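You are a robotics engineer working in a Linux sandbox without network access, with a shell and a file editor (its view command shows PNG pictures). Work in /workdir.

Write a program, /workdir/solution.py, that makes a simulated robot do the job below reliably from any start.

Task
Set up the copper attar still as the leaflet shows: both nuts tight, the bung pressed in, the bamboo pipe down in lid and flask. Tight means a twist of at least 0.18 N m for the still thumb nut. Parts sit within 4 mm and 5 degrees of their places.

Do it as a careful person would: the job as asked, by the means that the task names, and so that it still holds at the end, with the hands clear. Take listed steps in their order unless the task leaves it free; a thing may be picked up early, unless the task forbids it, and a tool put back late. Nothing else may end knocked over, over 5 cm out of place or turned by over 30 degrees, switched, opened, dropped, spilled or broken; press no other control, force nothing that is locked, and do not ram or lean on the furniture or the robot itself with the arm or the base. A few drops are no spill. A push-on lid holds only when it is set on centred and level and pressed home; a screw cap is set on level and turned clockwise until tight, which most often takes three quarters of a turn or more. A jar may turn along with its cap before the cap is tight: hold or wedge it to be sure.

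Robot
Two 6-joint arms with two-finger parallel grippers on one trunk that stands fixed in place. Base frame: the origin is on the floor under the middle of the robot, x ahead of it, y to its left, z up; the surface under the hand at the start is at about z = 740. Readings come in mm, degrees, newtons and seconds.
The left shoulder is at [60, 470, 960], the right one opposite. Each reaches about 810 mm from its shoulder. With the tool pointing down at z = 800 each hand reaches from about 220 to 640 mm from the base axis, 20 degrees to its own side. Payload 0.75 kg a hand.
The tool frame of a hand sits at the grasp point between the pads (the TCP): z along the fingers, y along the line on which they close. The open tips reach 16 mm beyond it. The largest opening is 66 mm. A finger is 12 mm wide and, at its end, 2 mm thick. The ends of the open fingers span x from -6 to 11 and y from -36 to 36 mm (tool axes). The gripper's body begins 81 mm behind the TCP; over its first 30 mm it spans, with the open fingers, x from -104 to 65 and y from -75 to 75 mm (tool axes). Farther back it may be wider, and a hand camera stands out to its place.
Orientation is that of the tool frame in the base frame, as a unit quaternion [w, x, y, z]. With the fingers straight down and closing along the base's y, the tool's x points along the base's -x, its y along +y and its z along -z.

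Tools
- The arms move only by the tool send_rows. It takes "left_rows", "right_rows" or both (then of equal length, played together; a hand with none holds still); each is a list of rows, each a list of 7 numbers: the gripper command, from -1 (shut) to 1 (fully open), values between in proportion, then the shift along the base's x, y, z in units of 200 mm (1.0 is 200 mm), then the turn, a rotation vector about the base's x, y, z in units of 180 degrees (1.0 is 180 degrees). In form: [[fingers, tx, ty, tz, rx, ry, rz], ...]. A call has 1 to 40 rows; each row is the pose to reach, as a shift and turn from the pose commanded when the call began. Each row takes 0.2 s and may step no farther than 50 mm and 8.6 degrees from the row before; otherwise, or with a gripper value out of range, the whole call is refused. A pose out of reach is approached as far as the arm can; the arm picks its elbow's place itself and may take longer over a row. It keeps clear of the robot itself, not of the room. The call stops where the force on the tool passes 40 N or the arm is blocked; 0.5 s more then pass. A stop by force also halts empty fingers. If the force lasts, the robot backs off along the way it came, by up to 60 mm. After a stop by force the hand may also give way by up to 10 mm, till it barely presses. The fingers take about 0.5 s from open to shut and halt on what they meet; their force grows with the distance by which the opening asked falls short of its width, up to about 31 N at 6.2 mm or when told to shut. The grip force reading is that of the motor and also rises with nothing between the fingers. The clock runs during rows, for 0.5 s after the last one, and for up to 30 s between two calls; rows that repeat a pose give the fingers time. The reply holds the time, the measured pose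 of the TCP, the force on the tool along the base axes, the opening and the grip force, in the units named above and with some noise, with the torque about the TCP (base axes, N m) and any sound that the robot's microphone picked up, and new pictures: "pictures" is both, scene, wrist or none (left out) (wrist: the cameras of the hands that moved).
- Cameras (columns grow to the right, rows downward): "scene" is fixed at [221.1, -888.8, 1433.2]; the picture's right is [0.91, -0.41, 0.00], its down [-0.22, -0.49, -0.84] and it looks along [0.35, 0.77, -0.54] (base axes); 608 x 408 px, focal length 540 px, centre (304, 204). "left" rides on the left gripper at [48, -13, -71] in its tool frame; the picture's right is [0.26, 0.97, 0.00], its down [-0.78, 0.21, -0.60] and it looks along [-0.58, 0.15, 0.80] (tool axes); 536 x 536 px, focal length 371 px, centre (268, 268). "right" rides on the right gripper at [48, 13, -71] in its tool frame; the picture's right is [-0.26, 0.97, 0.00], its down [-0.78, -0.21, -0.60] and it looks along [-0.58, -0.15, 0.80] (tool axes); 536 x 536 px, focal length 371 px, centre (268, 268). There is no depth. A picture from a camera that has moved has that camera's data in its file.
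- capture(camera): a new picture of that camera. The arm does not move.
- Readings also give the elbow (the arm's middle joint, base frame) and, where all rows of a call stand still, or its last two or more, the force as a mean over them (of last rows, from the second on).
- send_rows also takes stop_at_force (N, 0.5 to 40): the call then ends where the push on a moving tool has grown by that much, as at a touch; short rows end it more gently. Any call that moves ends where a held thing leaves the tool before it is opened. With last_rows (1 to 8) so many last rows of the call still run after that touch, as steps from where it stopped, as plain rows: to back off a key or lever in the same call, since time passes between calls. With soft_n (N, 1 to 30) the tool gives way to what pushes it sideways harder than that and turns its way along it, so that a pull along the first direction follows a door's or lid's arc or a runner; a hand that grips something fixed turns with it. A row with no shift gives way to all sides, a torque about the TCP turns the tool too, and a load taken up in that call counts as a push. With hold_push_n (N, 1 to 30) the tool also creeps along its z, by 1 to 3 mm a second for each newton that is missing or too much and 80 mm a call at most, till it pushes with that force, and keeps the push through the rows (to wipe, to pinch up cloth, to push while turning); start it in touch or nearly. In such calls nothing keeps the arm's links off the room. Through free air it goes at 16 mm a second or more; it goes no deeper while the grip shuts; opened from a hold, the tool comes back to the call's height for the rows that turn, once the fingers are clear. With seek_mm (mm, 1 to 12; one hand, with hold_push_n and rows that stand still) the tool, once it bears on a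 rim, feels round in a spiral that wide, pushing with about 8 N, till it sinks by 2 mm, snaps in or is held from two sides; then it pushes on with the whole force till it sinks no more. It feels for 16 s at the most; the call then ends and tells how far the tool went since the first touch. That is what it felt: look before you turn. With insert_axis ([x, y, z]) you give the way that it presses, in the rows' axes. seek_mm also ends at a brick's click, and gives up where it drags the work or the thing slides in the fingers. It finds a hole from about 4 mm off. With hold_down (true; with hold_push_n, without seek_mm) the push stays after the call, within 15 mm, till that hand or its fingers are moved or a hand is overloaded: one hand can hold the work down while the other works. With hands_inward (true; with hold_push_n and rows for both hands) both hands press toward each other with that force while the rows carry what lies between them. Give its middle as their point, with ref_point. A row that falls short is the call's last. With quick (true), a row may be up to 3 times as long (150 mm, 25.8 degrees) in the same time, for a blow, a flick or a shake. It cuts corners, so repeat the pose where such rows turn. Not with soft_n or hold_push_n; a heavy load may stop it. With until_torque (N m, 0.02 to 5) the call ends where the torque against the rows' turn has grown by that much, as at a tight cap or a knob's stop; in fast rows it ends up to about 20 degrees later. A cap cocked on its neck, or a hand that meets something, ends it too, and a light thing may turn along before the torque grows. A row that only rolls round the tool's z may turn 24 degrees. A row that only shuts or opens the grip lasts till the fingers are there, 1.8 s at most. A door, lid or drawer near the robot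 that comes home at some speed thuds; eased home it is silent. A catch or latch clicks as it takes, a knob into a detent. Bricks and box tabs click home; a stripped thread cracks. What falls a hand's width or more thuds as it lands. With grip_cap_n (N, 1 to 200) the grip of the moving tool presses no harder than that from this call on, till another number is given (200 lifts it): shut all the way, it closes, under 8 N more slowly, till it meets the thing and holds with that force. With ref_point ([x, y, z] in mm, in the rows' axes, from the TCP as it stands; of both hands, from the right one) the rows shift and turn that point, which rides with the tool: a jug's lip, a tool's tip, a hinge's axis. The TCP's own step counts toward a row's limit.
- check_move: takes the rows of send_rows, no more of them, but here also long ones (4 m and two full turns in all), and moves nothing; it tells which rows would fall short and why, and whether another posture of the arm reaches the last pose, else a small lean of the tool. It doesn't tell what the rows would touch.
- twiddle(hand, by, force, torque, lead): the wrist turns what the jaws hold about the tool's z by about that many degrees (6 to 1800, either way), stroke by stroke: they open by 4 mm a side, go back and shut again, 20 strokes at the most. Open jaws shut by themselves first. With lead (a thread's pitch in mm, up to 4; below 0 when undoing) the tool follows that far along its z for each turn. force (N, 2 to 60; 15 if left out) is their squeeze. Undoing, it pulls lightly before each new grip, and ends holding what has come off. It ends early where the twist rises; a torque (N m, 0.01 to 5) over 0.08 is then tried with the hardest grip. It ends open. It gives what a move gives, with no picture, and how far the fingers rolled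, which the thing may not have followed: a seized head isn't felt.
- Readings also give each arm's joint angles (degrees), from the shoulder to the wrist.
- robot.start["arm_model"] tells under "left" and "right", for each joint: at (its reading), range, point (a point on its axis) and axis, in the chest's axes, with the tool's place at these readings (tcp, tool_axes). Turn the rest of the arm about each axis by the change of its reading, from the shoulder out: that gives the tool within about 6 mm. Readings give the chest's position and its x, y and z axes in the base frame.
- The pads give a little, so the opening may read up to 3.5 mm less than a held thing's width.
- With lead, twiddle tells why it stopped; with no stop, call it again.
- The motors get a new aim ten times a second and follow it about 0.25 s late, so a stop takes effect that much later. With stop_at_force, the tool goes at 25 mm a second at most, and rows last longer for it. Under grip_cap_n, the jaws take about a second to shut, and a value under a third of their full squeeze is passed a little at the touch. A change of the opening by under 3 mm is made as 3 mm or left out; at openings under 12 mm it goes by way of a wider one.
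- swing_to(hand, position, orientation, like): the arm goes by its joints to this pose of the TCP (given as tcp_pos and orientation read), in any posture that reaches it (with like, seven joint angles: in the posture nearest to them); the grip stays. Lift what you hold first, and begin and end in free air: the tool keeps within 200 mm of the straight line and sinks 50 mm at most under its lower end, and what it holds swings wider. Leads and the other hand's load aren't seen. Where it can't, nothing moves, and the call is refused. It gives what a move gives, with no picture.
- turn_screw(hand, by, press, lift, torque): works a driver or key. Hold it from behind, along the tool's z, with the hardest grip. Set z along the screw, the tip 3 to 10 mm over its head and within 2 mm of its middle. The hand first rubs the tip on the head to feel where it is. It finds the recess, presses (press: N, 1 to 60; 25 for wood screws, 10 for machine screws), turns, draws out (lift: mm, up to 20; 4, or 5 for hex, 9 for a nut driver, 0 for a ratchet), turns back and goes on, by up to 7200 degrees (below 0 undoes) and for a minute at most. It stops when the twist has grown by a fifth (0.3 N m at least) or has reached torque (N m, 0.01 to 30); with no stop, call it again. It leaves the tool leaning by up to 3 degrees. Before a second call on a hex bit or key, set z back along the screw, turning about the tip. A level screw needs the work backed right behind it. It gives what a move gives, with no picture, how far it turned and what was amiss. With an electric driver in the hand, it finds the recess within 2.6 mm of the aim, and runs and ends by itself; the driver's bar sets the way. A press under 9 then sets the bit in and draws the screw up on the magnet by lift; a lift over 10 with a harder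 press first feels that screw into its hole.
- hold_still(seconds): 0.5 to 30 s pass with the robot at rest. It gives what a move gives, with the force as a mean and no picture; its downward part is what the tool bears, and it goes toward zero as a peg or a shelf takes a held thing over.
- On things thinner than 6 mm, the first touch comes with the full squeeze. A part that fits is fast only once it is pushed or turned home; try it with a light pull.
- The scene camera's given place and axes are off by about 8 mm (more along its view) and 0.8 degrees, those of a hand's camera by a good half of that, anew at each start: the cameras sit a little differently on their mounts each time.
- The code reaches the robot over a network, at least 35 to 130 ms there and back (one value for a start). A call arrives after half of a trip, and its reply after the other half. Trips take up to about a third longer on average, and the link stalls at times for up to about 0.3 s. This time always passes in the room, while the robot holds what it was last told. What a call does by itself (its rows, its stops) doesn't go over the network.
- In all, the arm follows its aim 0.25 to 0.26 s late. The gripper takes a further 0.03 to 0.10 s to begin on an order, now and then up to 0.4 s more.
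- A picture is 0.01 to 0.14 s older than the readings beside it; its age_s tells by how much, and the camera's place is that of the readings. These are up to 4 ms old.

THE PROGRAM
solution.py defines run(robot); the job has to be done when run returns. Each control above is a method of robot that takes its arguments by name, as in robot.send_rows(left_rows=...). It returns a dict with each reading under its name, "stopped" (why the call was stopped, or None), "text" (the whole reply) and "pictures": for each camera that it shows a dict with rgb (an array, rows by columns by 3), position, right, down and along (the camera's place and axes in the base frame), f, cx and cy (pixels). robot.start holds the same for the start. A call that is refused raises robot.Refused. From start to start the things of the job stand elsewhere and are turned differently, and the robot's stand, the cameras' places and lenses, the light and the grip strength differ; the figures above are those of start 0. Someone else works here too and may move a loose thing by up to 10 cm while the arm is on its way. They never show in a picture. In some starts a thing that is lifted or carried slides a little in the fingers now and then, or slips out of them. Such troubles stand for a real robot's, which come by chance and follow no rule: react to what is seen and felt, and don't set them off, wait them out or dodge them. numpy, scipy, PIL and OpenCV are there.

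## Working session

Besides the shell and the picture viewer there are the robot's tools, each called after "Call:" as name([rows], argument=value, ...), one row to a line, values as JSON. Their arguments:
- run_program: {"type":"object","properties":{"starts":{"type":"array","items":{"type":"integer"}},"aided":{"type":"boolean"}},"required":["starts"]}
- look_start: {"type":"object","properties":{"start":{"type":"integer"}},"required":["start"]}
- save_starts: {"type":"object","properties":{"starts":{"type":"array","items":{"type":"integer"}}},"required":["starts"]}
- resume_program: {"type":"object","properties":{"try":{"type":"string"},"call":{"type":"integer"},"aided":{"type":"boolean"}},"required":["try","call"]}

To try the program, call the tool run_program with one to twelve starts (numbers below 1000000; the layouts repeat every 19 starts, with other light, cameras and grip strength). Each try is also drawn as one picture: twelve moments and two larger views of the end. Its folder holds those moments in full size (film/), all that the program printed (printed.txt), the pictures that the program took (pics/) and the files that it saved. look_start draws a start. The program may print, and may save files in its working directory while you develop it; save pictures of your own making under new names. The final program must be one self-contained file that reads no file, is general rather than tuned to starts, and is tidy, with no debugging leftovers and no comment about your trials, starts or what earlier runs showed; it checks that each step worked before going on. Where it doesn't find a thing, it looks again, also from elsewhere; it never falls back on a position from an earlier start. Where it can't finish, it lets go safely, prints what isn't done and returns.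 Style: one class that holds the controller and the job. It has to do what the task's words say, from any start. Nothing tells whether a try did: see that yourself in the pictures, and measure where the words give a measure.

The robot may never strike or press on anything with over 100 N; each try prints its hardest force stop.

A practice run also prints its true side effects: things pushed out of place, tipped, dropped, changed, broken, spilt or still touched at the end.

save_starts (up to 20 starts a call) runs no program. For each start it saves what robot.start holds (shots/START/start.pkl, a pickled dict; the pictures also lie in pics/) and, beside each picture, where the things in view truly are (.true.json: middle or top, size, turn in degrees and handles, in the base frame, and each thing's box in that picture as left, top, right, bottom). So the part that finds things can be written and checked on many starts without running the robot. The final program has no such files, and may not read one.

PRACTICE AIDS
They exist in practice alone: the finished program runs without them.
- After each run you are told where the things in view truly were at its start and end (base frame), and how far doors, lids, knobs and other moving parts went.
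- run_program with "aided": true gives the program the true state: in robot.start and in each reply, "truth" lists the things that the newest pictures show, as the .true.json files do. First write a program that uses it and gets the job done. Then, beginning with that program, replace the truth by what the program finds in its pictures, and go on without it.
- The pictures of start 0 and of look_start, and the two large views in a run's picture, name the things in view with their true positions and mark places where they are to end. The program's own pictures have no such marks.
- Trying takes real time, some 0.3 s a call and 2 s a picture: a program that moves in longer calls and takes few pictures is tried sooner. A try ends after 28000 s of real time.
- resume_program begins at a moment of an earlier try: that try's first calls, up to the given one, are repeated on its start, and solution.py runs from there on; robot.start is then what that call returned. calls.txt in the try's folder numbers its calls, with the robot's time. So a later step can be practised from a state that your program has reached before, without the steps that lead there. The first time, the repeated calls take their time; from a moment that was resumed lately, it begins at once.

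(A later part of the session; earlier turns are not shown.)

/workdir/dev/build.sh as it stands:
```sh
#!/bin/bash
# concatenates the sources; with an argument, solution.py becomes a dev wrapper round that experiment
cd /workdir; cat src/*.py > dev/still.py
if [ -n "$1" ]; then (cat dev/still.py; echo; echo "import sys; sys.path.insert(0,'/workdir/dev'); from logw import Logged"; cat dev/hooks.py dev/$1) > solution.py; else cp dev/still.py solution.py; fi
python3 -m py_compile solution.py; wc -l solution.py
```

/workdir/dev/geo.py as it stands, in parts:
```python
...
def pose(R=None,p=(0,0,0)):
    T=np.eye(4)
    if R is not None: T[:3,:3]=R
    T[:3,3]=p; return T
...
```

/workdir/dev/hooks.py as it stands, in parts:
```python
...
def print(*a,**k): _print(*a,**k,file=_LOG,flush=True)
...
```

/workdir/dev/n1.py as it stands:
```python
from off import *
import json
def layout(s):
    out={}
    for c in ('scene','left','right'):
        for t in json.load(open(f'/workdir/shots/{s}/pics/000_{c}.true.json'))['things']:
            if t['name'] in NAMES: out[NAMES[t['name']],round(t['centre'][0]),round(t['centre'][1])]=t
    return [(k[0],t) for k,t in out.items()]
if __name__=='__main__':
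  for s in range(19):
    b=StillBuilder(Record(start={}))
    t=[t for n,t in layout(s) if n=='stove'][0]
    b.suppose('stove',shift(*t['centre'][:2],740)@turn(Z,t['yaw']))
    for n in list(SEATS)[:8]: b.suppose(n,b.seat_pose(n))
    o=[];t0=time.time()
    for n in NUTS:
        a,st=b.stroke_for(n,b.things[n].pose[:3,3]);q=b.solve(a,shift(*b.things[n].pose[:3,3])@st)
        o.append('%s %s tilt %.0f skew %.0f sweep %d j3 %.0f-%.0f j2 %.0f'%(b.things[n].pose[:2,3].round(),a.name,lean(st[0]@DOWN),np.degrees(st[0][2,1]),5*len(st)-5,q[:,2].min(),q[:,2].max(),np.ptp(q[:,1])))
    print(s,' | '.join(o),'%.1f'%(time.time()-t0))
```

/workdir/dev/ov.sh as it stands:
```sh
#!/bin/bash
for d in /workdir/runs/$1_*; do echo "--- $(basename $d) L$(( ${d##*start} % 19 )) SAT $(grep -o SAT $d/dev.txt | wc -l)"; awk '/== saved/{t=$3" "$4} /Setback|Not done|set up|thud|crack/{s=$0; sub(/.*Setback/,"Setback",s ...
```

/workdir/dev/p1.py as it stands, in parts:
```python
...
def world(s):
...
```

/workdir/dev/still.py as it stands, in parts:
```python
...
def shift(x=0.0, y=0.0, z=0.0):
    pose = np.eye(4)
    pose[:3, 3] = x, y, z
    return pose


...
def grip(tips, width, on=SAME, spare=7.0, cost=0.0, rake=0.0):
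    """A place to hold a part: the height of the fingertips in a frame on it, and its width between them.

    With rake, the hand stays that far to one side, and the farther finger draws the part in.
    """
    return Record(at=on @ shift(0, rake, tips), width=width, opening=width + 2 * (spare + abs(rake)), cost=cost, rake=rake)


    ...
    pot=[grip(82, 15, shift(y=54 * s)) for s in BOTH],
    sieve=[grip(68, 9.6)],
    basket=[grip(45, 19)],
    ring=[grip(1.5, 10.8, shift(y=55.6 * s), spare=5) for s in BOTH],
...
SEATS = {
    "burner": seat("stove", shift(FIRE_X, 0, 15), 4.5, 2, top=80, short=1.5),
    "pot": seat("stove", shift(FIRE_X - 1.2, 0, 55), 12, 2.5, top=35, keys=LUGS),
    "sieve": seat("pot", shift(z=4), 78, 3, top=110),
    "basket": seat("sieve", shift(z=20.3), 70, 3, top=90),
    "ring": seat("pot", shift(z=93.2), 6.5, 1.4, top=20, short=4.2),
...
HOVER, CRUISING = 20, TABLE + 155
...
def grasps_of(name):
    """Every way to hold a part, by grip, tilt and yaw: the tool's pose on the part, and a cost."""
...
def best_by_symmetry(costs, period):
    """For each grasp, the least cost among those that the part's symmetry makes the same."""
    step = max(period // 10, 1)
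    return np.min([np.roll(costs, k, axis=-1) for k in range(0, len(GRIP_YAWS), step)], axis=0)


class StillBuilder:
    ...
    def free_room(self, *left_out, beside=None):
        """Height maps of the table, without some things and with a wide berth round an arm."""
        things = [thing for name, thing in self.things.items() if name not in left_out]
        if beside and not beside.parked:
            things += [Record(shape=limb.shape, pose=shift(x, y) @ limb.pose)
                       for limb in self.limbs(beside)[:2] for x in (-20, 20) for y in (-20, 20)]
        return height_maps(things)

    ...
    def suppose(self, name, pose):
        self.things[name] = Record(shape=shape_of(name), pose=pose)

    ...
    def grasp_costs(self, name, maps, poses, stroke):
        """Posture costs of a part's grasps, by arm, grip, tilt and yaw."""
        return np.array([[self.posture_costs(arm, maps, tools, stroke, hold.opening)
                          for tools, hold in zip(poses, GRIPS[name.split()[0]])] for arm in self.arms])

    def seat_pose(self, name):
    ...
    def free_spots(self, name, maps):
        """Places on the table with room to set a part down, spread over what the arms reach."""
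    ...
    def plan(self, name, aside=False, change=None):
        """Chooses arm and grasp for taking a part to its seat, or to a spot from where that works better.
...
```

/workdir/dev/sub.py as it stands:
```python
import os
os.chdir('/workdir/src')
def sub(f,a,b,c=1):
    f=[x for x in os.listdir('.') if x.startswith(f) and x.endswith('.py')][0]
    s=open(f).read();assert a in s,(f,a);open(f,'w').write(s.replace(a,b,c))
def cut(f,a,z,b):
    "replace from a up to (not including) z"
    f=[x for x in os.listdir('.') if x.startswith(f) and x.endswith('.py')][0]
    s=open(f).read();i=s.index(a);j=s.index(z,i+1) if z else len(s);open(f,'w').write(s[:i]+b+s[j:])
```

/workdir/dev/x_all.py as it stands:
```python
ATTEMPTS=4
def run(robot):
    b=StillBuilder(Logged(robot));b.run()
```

```bash
cd /workdir/dev; cat > e4.py <<'E'
from p1 import *
np.set_printoptions(linewidth=220,suppress=True,precision=0)
for s in (10,12):
 for d in (0,4):
  b=world(s)
  for t in b.things.values(): t.pose=shift(d,0,0)@t.pose
  for n in ('burner','pot','sieve'): b.suppose(n,b.seat_pose(n));b.built.append(n)
  name='basket';thing,maps=b.things[name],b.free_room(name)
  grasps,own=grasps_of(name)
  pk=own+b.grasp_costs(name,maps,thing.pose@grasps,40)
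  pl=best_by_symmetry(b.grasp_costs(name,maps,b.seat_pose(name)@grasps,SEATS[name].top+HOVER),0)
  print(s,d,pk.min(axis=(1,2,3)),pl.min(axis=(1,2,3)),[x[:2,3].tolist() for x in b.free_spots(name,maps)]);print(pl[0,0].min(axis=1))
  p=b.plan(name);print(p.cost,p.spot is not None)
E
python3 e4.py; grep -A6 "saved insta_basket" ../runs/049_start48/dev.txt | cut -c1-250
```

```text
10 0 [ 1. inf] [10. inf] [[382.0, 104.0], [502.0, -472.0], [486.0, -376.0], [526.0, 224.0], [534.0, 240.0], [478.0, 400.0]]
[inf inf inf inf inf inf inf inf inf 59. inf inf inf inf inf inf inf inf inf 10. 53. inf inf inf inf inf inf inf inf]
13.302852580334168 False
10 4 [ 1. inf] [25. inf] [[342.0, 104.0], [510.0, -472.0], [494.0, -384.0], [534.0, 224.0], [534.0, 240.0], [478.0, 400.0]]
[ inf  inf  inf  inf  inf  inf  inf  inf  inf 130.  inf  inf  inf  inf  inf  inf  inf  inf  inf  25.  53.  inf  inf  inf  inf  inf  inf  inf  inf]
27.619926978819095 False
12 0 [ 1. inf] [18.  2.] [[294.0, -408.0], [294.0, -400.0], [382.0, 320.0], [510.0, -480.0], [502.0, -400.0], [478.0, 152.0], [470.0, 240.0]]
[inf inf inf inf inf inf inf inf inf inf inf inf inf inf inf inf inf inf inf 18. 53. inf inf inf inf inf inf inf inf]
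20.86228179798343 False
12 4 [ 1. inf] [53.  3.] [[294.0, -408.0], [294.0, -392.0], [382.0, 320.0], [518.0, -464.0], [502.0, -400.0], [478.0, 152.0], [470.0, 240.0]]
[inf inf inf inf inf inf inf inf inf inf inf inf inf inf inf inf inf inf inf inf 53. inf inf inf inf inf inf inf inf]
56.60086197042208 False
== saved insta_basket call 214 t=379 cpu 55
  misfit 391.4 z-79.8 t0.2
 plan basket left cost 14.5 tilt 31 w 19 at (475,424,740) lean 0 
  confirm#216 0.82 32.9/1.3 16.7/0.5 9.8/1.0 7.2/1.1 5.9/0.7 |  confirm#222 0.87 2.2/0.6 1.0/0.3 -0.3/0.3 |  gap 17.2
  sieve [0.88, 0.87]  basket [0.79, 0.76]  hold#235 (-0.0,0.1,-2.0,0.5,-0.3,-0.1)
 108.1/1.6 100.8/1.0 88.5/1.3 75.8/0.9 73.9/0.8 72.5/0.8 | 67.3/0.5 50.3/1.0 35.7/0.7 18.4/0.5 8.0/1.6 3.1/1.2 -0.0/1.5 |  sieve [0.86, 0.81]  basket [0.73, 0.71]  hold#250 (-0.3,0.1,-2.1,0.4,-0.5,-0.0)
  misfit 1.3 z0.1 t0.2
```

```bash
cd /workdir/dev; python3 - <<'E'
from sub import *
sub('e_','sieve=[grip(68, 9.6)]','sieve=[grip(68, 9.6), grip(73, 9.6, cost=3)]')
sub('e_','basket=[grip(45, 19)]','basket=[grip(45, 19), grip(49, 19, spare=5, cost=3)]')
E
cd ..; dev/build.sh x_all.py; cd dev; (python3 p1.py "[0,1,8,10]" sieve basket burner > /tmp/e3a.txt 2>&1 & python3 p1.py "[3,12,15,18]" sieve basket burner > /tmp/e3b.txt 2>&1; wait); cat /tmp/e3a.txt /tmp/e3b.txt; python3 fake.py 2>&1 | tail -3
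```

```text
2035 solution.py
0 burner:l7/t16 sieve:l5/t26 basket:l6/t21
1 burner:l5/t4 sieve:l13/t36 basket:l4/t16
8 burner:l7/t16 sieve:l6/t26 basket:l9/t26
10 burner:l14/t21 sieve:l8/t31 basket:l12/t31
3 burner:l5/t11 sieve:l11/t31 basket:l4/t16
12 burner:l11/t9> burner:r5/t11 sieve:l8/t31 basket:l13/t31
15 burner:l13/t4> burner:r7/t11 sieve:l12/t16> sieve:r5/t26 basket:l11/t4> basket:r6/t21
18 burner:l14/t21 sieve:l12/t36 basket:l11/t26
nudge tub
nudge lid
1000
```

Call:
run_program(starts=[67,69,71,75,65,72,57,94,86])

```text
start 67: the program ran to its end; ended at 653 s after 327 calls; force stops 0; side effects: none; picture: runs/050_start67/film.png
truly, at the start (base frame, mm): clay stove middle [541.0, -49.0, 787.0], turned -91.0 degrees; spirit burner middle [594.0, 366.0, 757.0], turned 119.0 degrees; still pot middle [560.0, 211.0, 800.0], turned -93.0 degrees; steam sieve middle [719.0, 361.0, 785.0], turned -67.0 degrees; petal basket middle [473.0, 422.0, 770.0], turned 105.0 degrees; sealing ring middle [357.0, -17.0, 744.0], turned -81.0 degrees; still lid middle [364.0, 243.0, 766.0], turned -5.0 degrees; cooling tub middle [642.0, -403.0, 772.0], turned -65.0 degrees; receiver flask middle [577.0, -587.0, 802.0], turned -89.0 degrees; bamboo pipe middle [363.0, -364.0, 811.0], turned -77.0 degrees; still thumb nut middle [357.0, -30.0, 748.0], turned -143.0 degrees; still thumb nut middle [375.0, -159.0, 760.0], turned -138.0 degrees; cork bung middle [465.0, -270.0, 752.0], turned -5.0 degrees; nut holder middle [381.0, -164.0, 750.0], turned -119.0 degrees; pipe holder middle [363.0, -364.0, 782.0], turned -77.0 degrees
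truly, at the end (base frame, mm): clay stove middle [541.0, -49.0, 787.0], turned -91.0 degrees; still pot middle [543.0, 38.0, 855.0], turned -92.0 degrees; steam sieve middle [632.0, 214.0, 765.0], turned -73.0 degrees; petal basket middle [473.0, 422.0, 770.0], turned 105.0 degrees; sealing ring middle [357.0, -17.0, 744.0], turned -81.0 degrees; still lid middle [364.0, 243.0, 766.0], turned -5.0 degrees; cooling tub middle [642.0, -403.0, 772.0], turned -65.0 degrees; receiver flask middle [577.0, -587.0, 802.0], turned -89.0 degrees; bamboo pipe middle [363.0, -364.0, 811.0], turned -77.0 degrees; still thumb nut middle [375.0, -159.0, 760.0], turned -138.0 degrees; cork bung middle [465.0, -270.0, 752.0], turned -5.0 degrees; pipe holder middle [363.0, -364.0, 782.0], turned -77.0 degrees

start 69: the program ran to its end; ended at 2176 s after 1180 calls; force stops 0; side effects: none; picture: runs/050_start69/film.png
truly, at the start (base frame, mm): clay stove middle [474.0, -121.0, 787.0], turned -87.0 degrees; spirit burner middle [301.0, 351.0, 757.0], turned 28.0 degrees; still pot middle [540.0, 196.0, 800.0], turned -84.0 degrees; steam sieve middle [536.0, 386.0, 785.0], turned 116.0 degrees; petal basket middle [410.0, 353.0, 770.0], turned 0.0 degrees; sealing ring middle [303.0, -28.0, 744.0], turned -87.0 degrees; still lid middle [315.0, 174.0, 766.0], turned 12.0 degrees; cooling tub middle [657.0, -324.0, 772.0], turned 177.0 degrees; receiver flask middle [643.0, -532.0, 802.0], turned 130.0 degrees; bamboo pipe middle [379.0, -458.0, 811.0], turned -82.0 degrees; still thumb nut middle [247.0, -185.0, 748.0], turned -6.0 degrees; still thumb nut middle [315.0, -294.0, 748.0], turned 92.0 degrees; cork bung middle [283.0, -480.0,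 752.0], turned -166.0 degrees; pipe holder middle [379.0, -458.0, 782.0], turned -82.0 degrees; nut holder middle [310.0, -165.0, 750.0], turned -90.0 degrees
truly, at the end (base frame, mm): clay stove middle [474.0, -121.0, 787.0], turned -87.0 degrees; still pot middle [469.0, -36.0, 855.0], turned -85.0 degrees; sealing ring middle [469.0, -36.0, 893.0], turned -122.0 degrees; still lid middle [471.0, -36.0, 923.0], turned -86.0 degrees; cooling tub middle [478.0, -212.0, 787.0], turned -111.0 degrees; receiver flask middle [479.0, -212.0, 822.0], turned -180.0 degrees; bamboo pipe middle [475.0, -125.0, 928.0], turned -87.0 degrees; still thumb nut middle [542.0, -30.0, 908.0], turned 140.0 degrees; still thumb nut middle [397.0, -41.0, 908.0], turned -141.0 degrees; cork bung middle [479.0, -211.0, 884.0], turned 75.0 degrees; pipe holder middle [379.0, -458.0, 782.0], turned -83.0 degrees

start 71: the program ran to its end; ended at 2365 s after 1292 calls; force stops 0; side effects: none; picture: runs/050_start71/film.png
truly, at the start (base frame, mm): clay stove middle [519.0, -2.0, 787.0], turned -84.0 degrees; spirit burner middle [437.0, 390.0, 757.0], turned -165.0 degrees; still pot middle [512.0, 269.0, 800.0], turned -92.0 degrees; steam sieve middle [693.0, 389.0, 785.0], turned 67.0 degrees; petal basket middle [486.0, 493.0, 770.0], turned -123.0 degrees; sealing ring middle [324.0, 79.0, 744.0], turned -75.0 degrees; still lid middle [322.0, 261.0, 766.0], turned -2.0 degrees; cooling tub middle [562.0, -273.0, 772.0], turned -73.0 degrees; receiver flask middle [582.0, -446.0, 802.0], turned -112.0 degrees; bamboo pipe middle [332.0, -376.0, 811.0], turned -69.0 degrees; still thumb nut middle [286.0, -225.0, 748.0], turned -180.0 degrees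; still thumb nut middle [326.0, 108.0, 748.0], turned -141.0 degrees; cork bung middle [309.0, -160.0, 752.0], turned -42.0 degrees; nut holder middle [310.0, -65.0, 750.0], turned -90.0 degrees; pipe holder middle [332.0, -376.0, 782.0], turned -69.0 degrees
truly, at the end (base frame, mm): clay stove middle [519.0, -2.0, 787.0], turned -84.0 degrees; still pot middle [510.0, 82.0, 855.0], turned -81.0 degrees; still lid middle [511.0, 82.0, 923.0], turned 99.0 degrees; cooling tub middle [530.0, -93.0, 787.0], turned -149.0 degrees; receiver flask middle [531.0, -94.0, 822.0], turned -155.0 degrees; bamboo pipe middle [521.0, -6.0, 930.0], turned -83.0 degrees; still thumb nut middle [582.0, 93.0, 908.0], turned -145.0 degrees; still thumb nut middle [438.0, 71.0, 908.0], turned -135.0 degrees; cork bung middle [531.0, -94.0, 884.0], turned 82.0 degrees; pipe holder middle [331.0, -376.0, 782.0], turned -70.0 degrees

start 75: the program ran to its end; ended at 2695 s after 1562 calls; force stops 0; side effects: none; picture: runs/050_start75/film.png
truly, at the start (base frame, mm): clay stove middle [605.0, 53.0, 787.0], turned -93.0 degrees; spirit burner middle [422.0, 466.0, 757.0], turned -167.0 degrees; still pot middle [632.0, 330.0, 800.0], turned -92.0 degrees; steam sieve middle [761.0, 488.0, 785.0], turned -11.0 degrees; petal basket middle [521.0, 484.0, 770.0], turned 90.0 degrees; sealing ring middle [401.0, 129.0, 744.0], turned -94.0 degrees; still lid middle [425.0, 306.0, 766.0], turned 4.0 degrees; cooling tub middle [680.0, -224.0, 772.0], turned 10.0 degrees; receiver flask middle [604.0, -442.0, 802.0], turned 14.0 degrees; bamboo pipe middle [402.0, -293.0, 811.0], turned -73.0 degrees; still thumb nut middle [350.0, 19.0, 748.0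], turned -71.0 degrees; still thumb nut middle [533.0, -222.0, 748.0], turned -177.0 degrees; cork bung middle [400.0, -136.0, 752.0], turned 1.0 degrees; nut holder middle [410.0, -15.0, 750.0], turned -90.0 degrees; pipe holder middle [402.0, -293.0, 782.0], turned -73.0 degrees
truly, at the end (base frame, mm): clay stove middle [606.0, 53.0, 787.0], turned -93.0 degrees; still pot middle [612.0, 139.0, 855.0], turned -94.0 degrees; sealing ring middle [614.0, 139.0, 893.0], turned -23.0 degrees; still lid middle [612.0, 140.0, 923.0], turned -95.0 degrees; cooling tub middle [600.0, -38.0, 787.0], turned 31.0 degrees; receiver flask middle [601.0, -38.0, 822.0], turned -5.0 degrees; bamboo pipe middle [606.0, 51.0, 931.0], turned -93.0 degrees; still thumb nut middle [685.0, 133.0, 908.0], turned 173.0 degrees; still thumb nut middle [539.0, 144.0, 908.0], turned -123.0 degrees; cork bung middle [601.0, -38.0, 884.0], turned 90.0 degrees; pipe holder middle [401.0, -293.0, 782.0], turned -73.0 degrees

start 65: the program ran to its end; ended at 301 s after 107 calls; force stops 0; side effects: none; picture: runs/050_start65/film.png
truly, at the start (base frame, mm): clay stove middle [515.0, -50.0, 787.0], turned -90.0 degrees; spirit burner middle [376.0, 428.0, 757.0], turned 14.0 degrees; still pot middle [578.0, 210.0, 800.0], turned -86.0 degrees; steam sieve middle [467.0, 360.0, 785.0], turned 179.0 degrees; petal basket middle [665.0, 368.0, 770.0], turned -1.0 degrees; sealing ring middle [339.0, 27.0, 744.0], turned -92.0 degrees; still lid middle [341.0, 240.0, 766.0], turned 0.0 degrees; cooling tub middle [607.0, -325.0, 772.0], turned -16.0 degrees; receiver flask middle [560.0, -490.0, 802.0], turned 179.0 degrees; bamboo pipe middle [394.0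, -392.0, 811.0], turned -92.0 degrees; still thumb nut middle [637.0, -68.0, 748.0], turned 47.0 degrees; still thumb nut middle [382.0, 56.0, 756.0], turned -96.0 degrees; cork bung middle [324.0, -346.0, 752.0], turned -20.0 degrees; pipe holder middle [394.0, -392.0, 782.0], turned -92.0 degrees; nut holder middle [360.0, -115.0, 750.0], turned -90.0 degrees
truly, at the end (base frame, mm): clay stove middle [515.0, -50.0, 787.0], turned -90.0 degrees; spirit burner middle [376.0, 428.0, 757.0], turned 14.0 degrees; still pot middle [578.0, 210.0, 800.0], turned -86.0 degrees; petal basket middle [665.0, 368.0, 770.0], turned -1.0 degrees; sealing ring middle [339.0, 27.0, 744.0], turned -92.0 degrees; still lid middle [341.0, 240.0, 766.0], turned 0.0 degrees; cooling tub middle [607.0, -325.0, 772.0], turned -16.0 degrees; receiver flask middle [560.0, -490.0, 802.0], turned 179.0 degrees; bamboo pipe middle [394.0, -392.0, 811.0], turned -92.0 degrees; still thumb nut middle [639.0, 12.0, 748.0], turned 59.0 degrees; still thumb nut middle [382.0, 56.0, 756.0], turned -96.0 degrees; cork bung middle [324.0, -346.0, 752.0], turned -20.0 degrees; pipe holder middle [394.0, -392.0, 782.0], turned -92.0 degrees

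start 72: the program ran to its end; ended at 1255 s after 601 calls; force stops 0; side effects: none; picture: runs/050_start72/film.png
truly, at the start (base frame, mm): clay stove middle [526.0, 7.0, 787.0], turned 95.0 degrees; spirit burner middle [457.0, 406.0, 757.0], turned -103.0 degrees; still pot middle [538.0, 269.0, 800.0], turned -91.0 degrees; steam sieve middle [649.0, 452.0, 785.0], turned -5.0 degrees; petal basket middle [472.0, 541.0, 770.0], turned 1.0 degrees; sealing ring middle [306.0, 81.0, 744.0], turned -96.0 degrees; still lid middle [300.0, 302.0, 766.0], turned -1.0 degrees; cooling tub middle [555.0, -292.0, 772.0], turned -93.0 degrees; receiver flask middle [490.0, -470.0, 802.0], turned 160.0 degrees; bamboo pipe middle [384.0, -332.0, 811.0], turned -95.0 degrees; still thumb nut middle [263.0, -131.0, 748.0], turned 170.0 degrees; still thumb nut middle [242.0, 107.0, 751.0], turned 105.0 degrees; cork bung middle [386.0, -124.0, 752.0], turned -108.0 degrees; nut holder middle [310.0, -65.0, 750.0], turned -90.0 degrees; pipe holder middle [384.0, -332.0, 782.0], turned -95.0 degrees
truly, at the end (base frame, mm): clay stove middle [526.0, 7.0, 787.0], turned 95.0 degrees; still pot middle [535.0, -78.0, 855.0], turned 95.0 degrees; steam sieve middle [534.0, -77.0, 844.0], turned -76.0 degrees; petal basket middle [472.0, 541.0, 770.0], turned 1.0 degrees; sealing ring middle [306.0, 81.0, 744.0], turned -96.0 degrees; still lid middle [300.0, 302.0, 766.0], turned -1.0 degrees; cooling tub middle [555.0, -292.0, 772.0], turned -93.0 degrees; receiver flask middle [490.0, -470.0, 802.0], turned 160.0 degrees; bamboo pipe middle [384.0, -332.0, 811.0], turned -95.0 degrees; still thumb nut middle [263.0, -131.0, 748.0], turned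 170.0 degrees; still thumb nut middle [242.0, 107.0, 751.0], turned 105.0 degrees; cork bung middle [386.0, -124.0, 752.0], turned -108.0 degrees; pipe holder middle [384.0, -332.0, 782.0], turned -95.0 degrees

start 57: the program ran to its end; ended at 2302 s after 1282 calls; force stops 0; side effects: none; picture: runs/050_start57/film.png
truly, at the start (base frame, mm): clay stove middle [548.0, 5.0, 787.0], turned -93.0 degrees; spirit burner middle [315.0, 437.0, 757.0], turned -21.0 degrees; still pot middle [592.0, 264.0, 800.0], turned -90.0 degrees; steam sieve middle [640.0, 437.0, 785.0], turned 104.0 degrees; petal basket middle [467.0, 431.0, 770.0], turned -102.0 degrees; sealing ring middle [360.0, 85.0, 744.0], turned -90.0 degrees; still lid middle [355.0, 260.0, 766.0], turned -5.0 degrees; cooling tub middle [542.0, -304.0, 772.0], turned -97.0 degrees; receiver flask middle [712.0, -442.0, 802.0], turned -157.0 degrees; bamboo pipe middle [424.0, -362.0, 811.0], turned -87.0 degrees; still thumb nut middle [387.0, -152.0, 748.0], turned 92.0 degrees; still thumb nut middle [366.0, -94.0, 748.0], turned 32.0 degrees; cork bung middle [392.0, -216.0, 752.0], turned -98.0 degrees; nut holder middle [342.0, -46.0, 750.0], turned -105.0 degrees; pipe holder middle [424.0, -362.0, 782.0], turned -87.0 degrees
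truly, at the end (base frame, mm): clay stove middle [548.0, 5.0, 787.0], turned -93.0 degrees; still pot middle [552.0, 92.0, 855.0], turned -92.0 degrees; sealing ring middle [553.0, 92.0, 893.0], turned -134.0 degrees; still lid middle [553.0, 91.0, 923.0], turned -93.0 degrees; cooling tub middle [545.0, -86.0, 787.0], turned -172.0 degrees; receiver flask middle [544.0, -86.0, 822.0], turned -112.0 degrees; bamboo pipe middle [548.0, 2.0, 930.0], turned -93.0 degrees; still thumb nut middle [625.0, 89.0, 908.0], turned 84.0 degrees; still thumb nut middle [479.0, 95.0, 908.0], turned 4.0 degrees; cork bung middle [544.0, -86.0, 884.0], turned -19.0 degrees; pipe holder middle [423.0, -362.0, 782.0], turned -87.0 degrees

start 94: the program ran to its end; ended at 2238 s after 1248 calls; force stops 0; side effects: none; picture: runs/050_start94/film.png
truly, at the start (base frame, mm): clay stove middle [605.0, 53.0, 787.0], turned -93.0 degrees; spirit burner middle [422.0, 466.0, 757.0], turned -167.0 degrees; still pot middle [632.0, 330.0, 800.0], turned -92.0 degrees; steam sieve middle [761.0, 488.0, 785.0], turned -11.0 degrees; petal basket middle [521.0, 484.0, 770.0], turned 90.0 degrees; sealing ring middle [401.0, 129.0, 744.0], turned -94.0 degrees; still lid middle [425.0, 306.0, 766.0], turned 4.0 degrees; cooling tub middle [680.0, -224.0, 772.0], turned 10.0 degrees; receiver flask middle [604.0, -442.0, 802.0], turned 14.0 degrees; bamboo pipe middle [402.0, -293.0, 811.0], turned -73.0 degrees; still thumb nut middle [350.0, 19.0, 748.0], turned -71.0 degrees; still thumb nut middle [533.0, -222.0, 748.0], turned -177.0 degrees; cork bung middle [400.0, -136.0, 752.0], turned 1.0 degrees; nut holder middle [410.0, -15.0, 750.0], turned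 -90.0 degrees; pipe holder middle [402.0, -293.0, 782.0], turned -73.0 degrees
truly, at the end (base frame, mm): clay stove middle [605.0, 53.0, 787.0], turned -93.0 degrees; still pot middle [609.0, 138.0, 855.0], turned -91.0 degrees; sealing ring middle [610.0, 139.0, 893.0], turned -125.0 degrees; still lid middle [611.0, 139.0, 923.0], turned -91.0 degrees; cooling tub middle [600.0, -38.0, 787.0], turned 28.0 degrees; receiver flask middle [601.0, -38.0, 822.0], turned -8.0 degrees; bamboo pipe middle [606.0, 50.0, 930.0], turned -93.0 degrees; still thumb nut middle [682.0, 137.0, 908.0], turned -162.0 degrees; still thumb nut middle [536.0, 139.0, 908.0], turned -135.0 degrees; cork bung middle [601.0, -38.0, 884.0], turned 52.0 degrees; pipe holder middle [402.0, -293.0, 782.0], turned -73.0 degrees

start 86: the program ran to its end; ended at 2403 s after 1398 calls; force stops 0; side effects: none; picture: runs/050_start86/film.png
truly, at the start (base frame, mm): clay stove middle [541.0, -49.0, 787.0], turned -91.0 degrees; spirit burner middle [594.0, 366.0, 757.0], turned 119.0 degrees; still pot middle [560.0, 211.0, 800.0], turned -93.0 degrees; steam sieve middle [719.0, 361.0, 785.0], turned -67.0 degrees; petal basket middle [473.0, 422.0, 770.0], turned 105.0 degrees; sealing ring middle [357.0, -17.0, 744.0], turned -81.0 degrees; still lid middle [364.0, 243.0, 766.0], turned -5.0 degrees; cooling tub middle [642.0, -403.0, 772.0], turned -65.0 degrees; receiver flask middle [576.0, -588.0, 802.0], turned -89.0 degrees; bamboo pipe middle [363.0, -364.0, 811.0], turned -77.0 degrees; still thumb nut middle [357.0, -30.0, 748.0], turned -143.0 degrees; still thumb nut middle [375.0, -159.0, 760.0], turned -138.0 degrees; cork bung middle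 [465.0, -270.0, 752.0], turned -5.0 degrees; nut holder middle [381.0, -165.0, 750.0], turned -119.0 degrees; pipe holder middle [363.0, -364.0, 782.0], turned -77.0 degrees
truly, at the end (base frame, mm): clay stove middle [541.0, -49.0, 787.0], turned -91.0 degrees; still pot middle [543.0, 37.0, 855.0], turned -90.0 degrees; sealing ring middle [545.0, 37.0, 893.0], turned -76.0 degrees; still lid middle [543.0, 37.0, 923.0], turned -90.0 degrees; cooling tub middle [540.0, -140.0, 787.0], turned -41.0 degrees; receiver flask middle [540.0, -141.0, 822.0], turned -48.0 degrees; bamboo pipe middle [541.0, -52.0, 931.0], turned -91.0 degrees; still thumb nut middle [616.0, 37.0, 908.0], turned -166.0 degrees; still thumb nut middle [470.0, 37.0, 908.0], turned -11.0 degrees; cork bung middle [540.0, -141.0, 884.0], turned -35.0 degrees; pipe holder middle [362.0, -364.0, 782.0], turned -77.0 degrees
```

```bash
cd /workdir; ls runs | tail -30; bash dev/ov.sh 050 2>&1 | head -120
```

```text
047_start13
047_start15
047_start24
047_start3
047_start31
047_start37
047_start4
047_start8
048_start15
049_start41
049_start44
049_start45
049_start46
049_start47
049_start48
049_start50
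049_start51
049_start52
049_start54
049_start55
049_start56
050_start57
050_start65
050_start67
050_start69
050_start71
050_start72
050_start75
050_start86
050_start94
--- 050_start57 L0 SAT 1
insta_pipe call: The still is set up.
--- 050_start65 L8 SAT 0
get_r_parts call: Setback: no grasp takes the nut 2 to its place.
get_r_parts call: Setback: no grasp takes the nut 2 to its place.
get_r_parts call: Setback: no grasp takes the nut 2 to its place.
get_r_parts call: Setback: no grasp takes the nut 2 to its place.
get_r_parts call: Not done: get ready parts, install burner, install pot, install sieve, install basket, install ring, install lid, install nut 1, i
--- 050_start67 L10 SAT 0
insta_sieve call: Setback: the left arm stopped: stopped in row 10 (left hand): the held thing left the tool; the commanded pose is now the measured
insta_sieve call: Setback: the left arm stopped: stopped in row 5 (left hand): the held thing left the tool; the commanded pose is now the measured 
insta_sieve call: Setback: the sieve isn't to be seen.
insta_sieve call: Setback: the sieve isn't to be seen.
insta_sieve call: Not done: install sieve, install basket, install ring, install lid, install nut 1, install nut 2, clamp lid, centre pot, install t
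--- 050_start69 L12 SAT 2
insta_burner call: Setback: the burner isn't where it was.
insta_burner call: Setback: the burner isn't where it was.
insta_pipe call: The still is set up.
--- 050_start71 L14 SAT 2
insta_ring call: Setback: the left arm stopped: stopped in row 6 (left hand): the held thing left the tool; the commanded pose is now the measured 
insta_pipe call: The still is set up.
--- 050_start72 L15 SAT 0
insta_basket call: Setback: the basket isn't to be seen.
insta_basket call: Setback: the basket isn't to be seen.
insta_basket call: Setback: the basket isn't to be seen.
insta_basket call: Setback: the basket isn't to be seen.
insta_basket call: Not done: install basket, install ring, install lid, install nut 1, install nut 2, clamp lid, centre pot, install tub, install fla
--- 050_start75 L18 SAT 0
insta_basket call: Setback: the basket isn't where it was.
clamp_lid call: Setback: the left arm stopped: stopped in row 6 (left hand): the held thing left the tool; the commanded pose is now the measured 
clamp_lid call: Setback: the left arm stopped: stopped in row 1 (left hand): the held thing left the tool; the commanded pose is now the measured 
insta_pipe call: The still is set up.
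--- 050_start86 L10 SAT 1
clamp_lid call: Setback: the nut 2 isn't in the fingers.
clamp_lid call: Setback: the nut 1 isn't where it was.
insta_pipe call: The still is set up.
--- 050_start94 L18 SAT 0
insta_basket call: Setback: the left arm stopped: stopped in row 5 (left hand): the held thing left the tool; the commanded pose is now the measured 
insta_pipe call: The still is set up.
```

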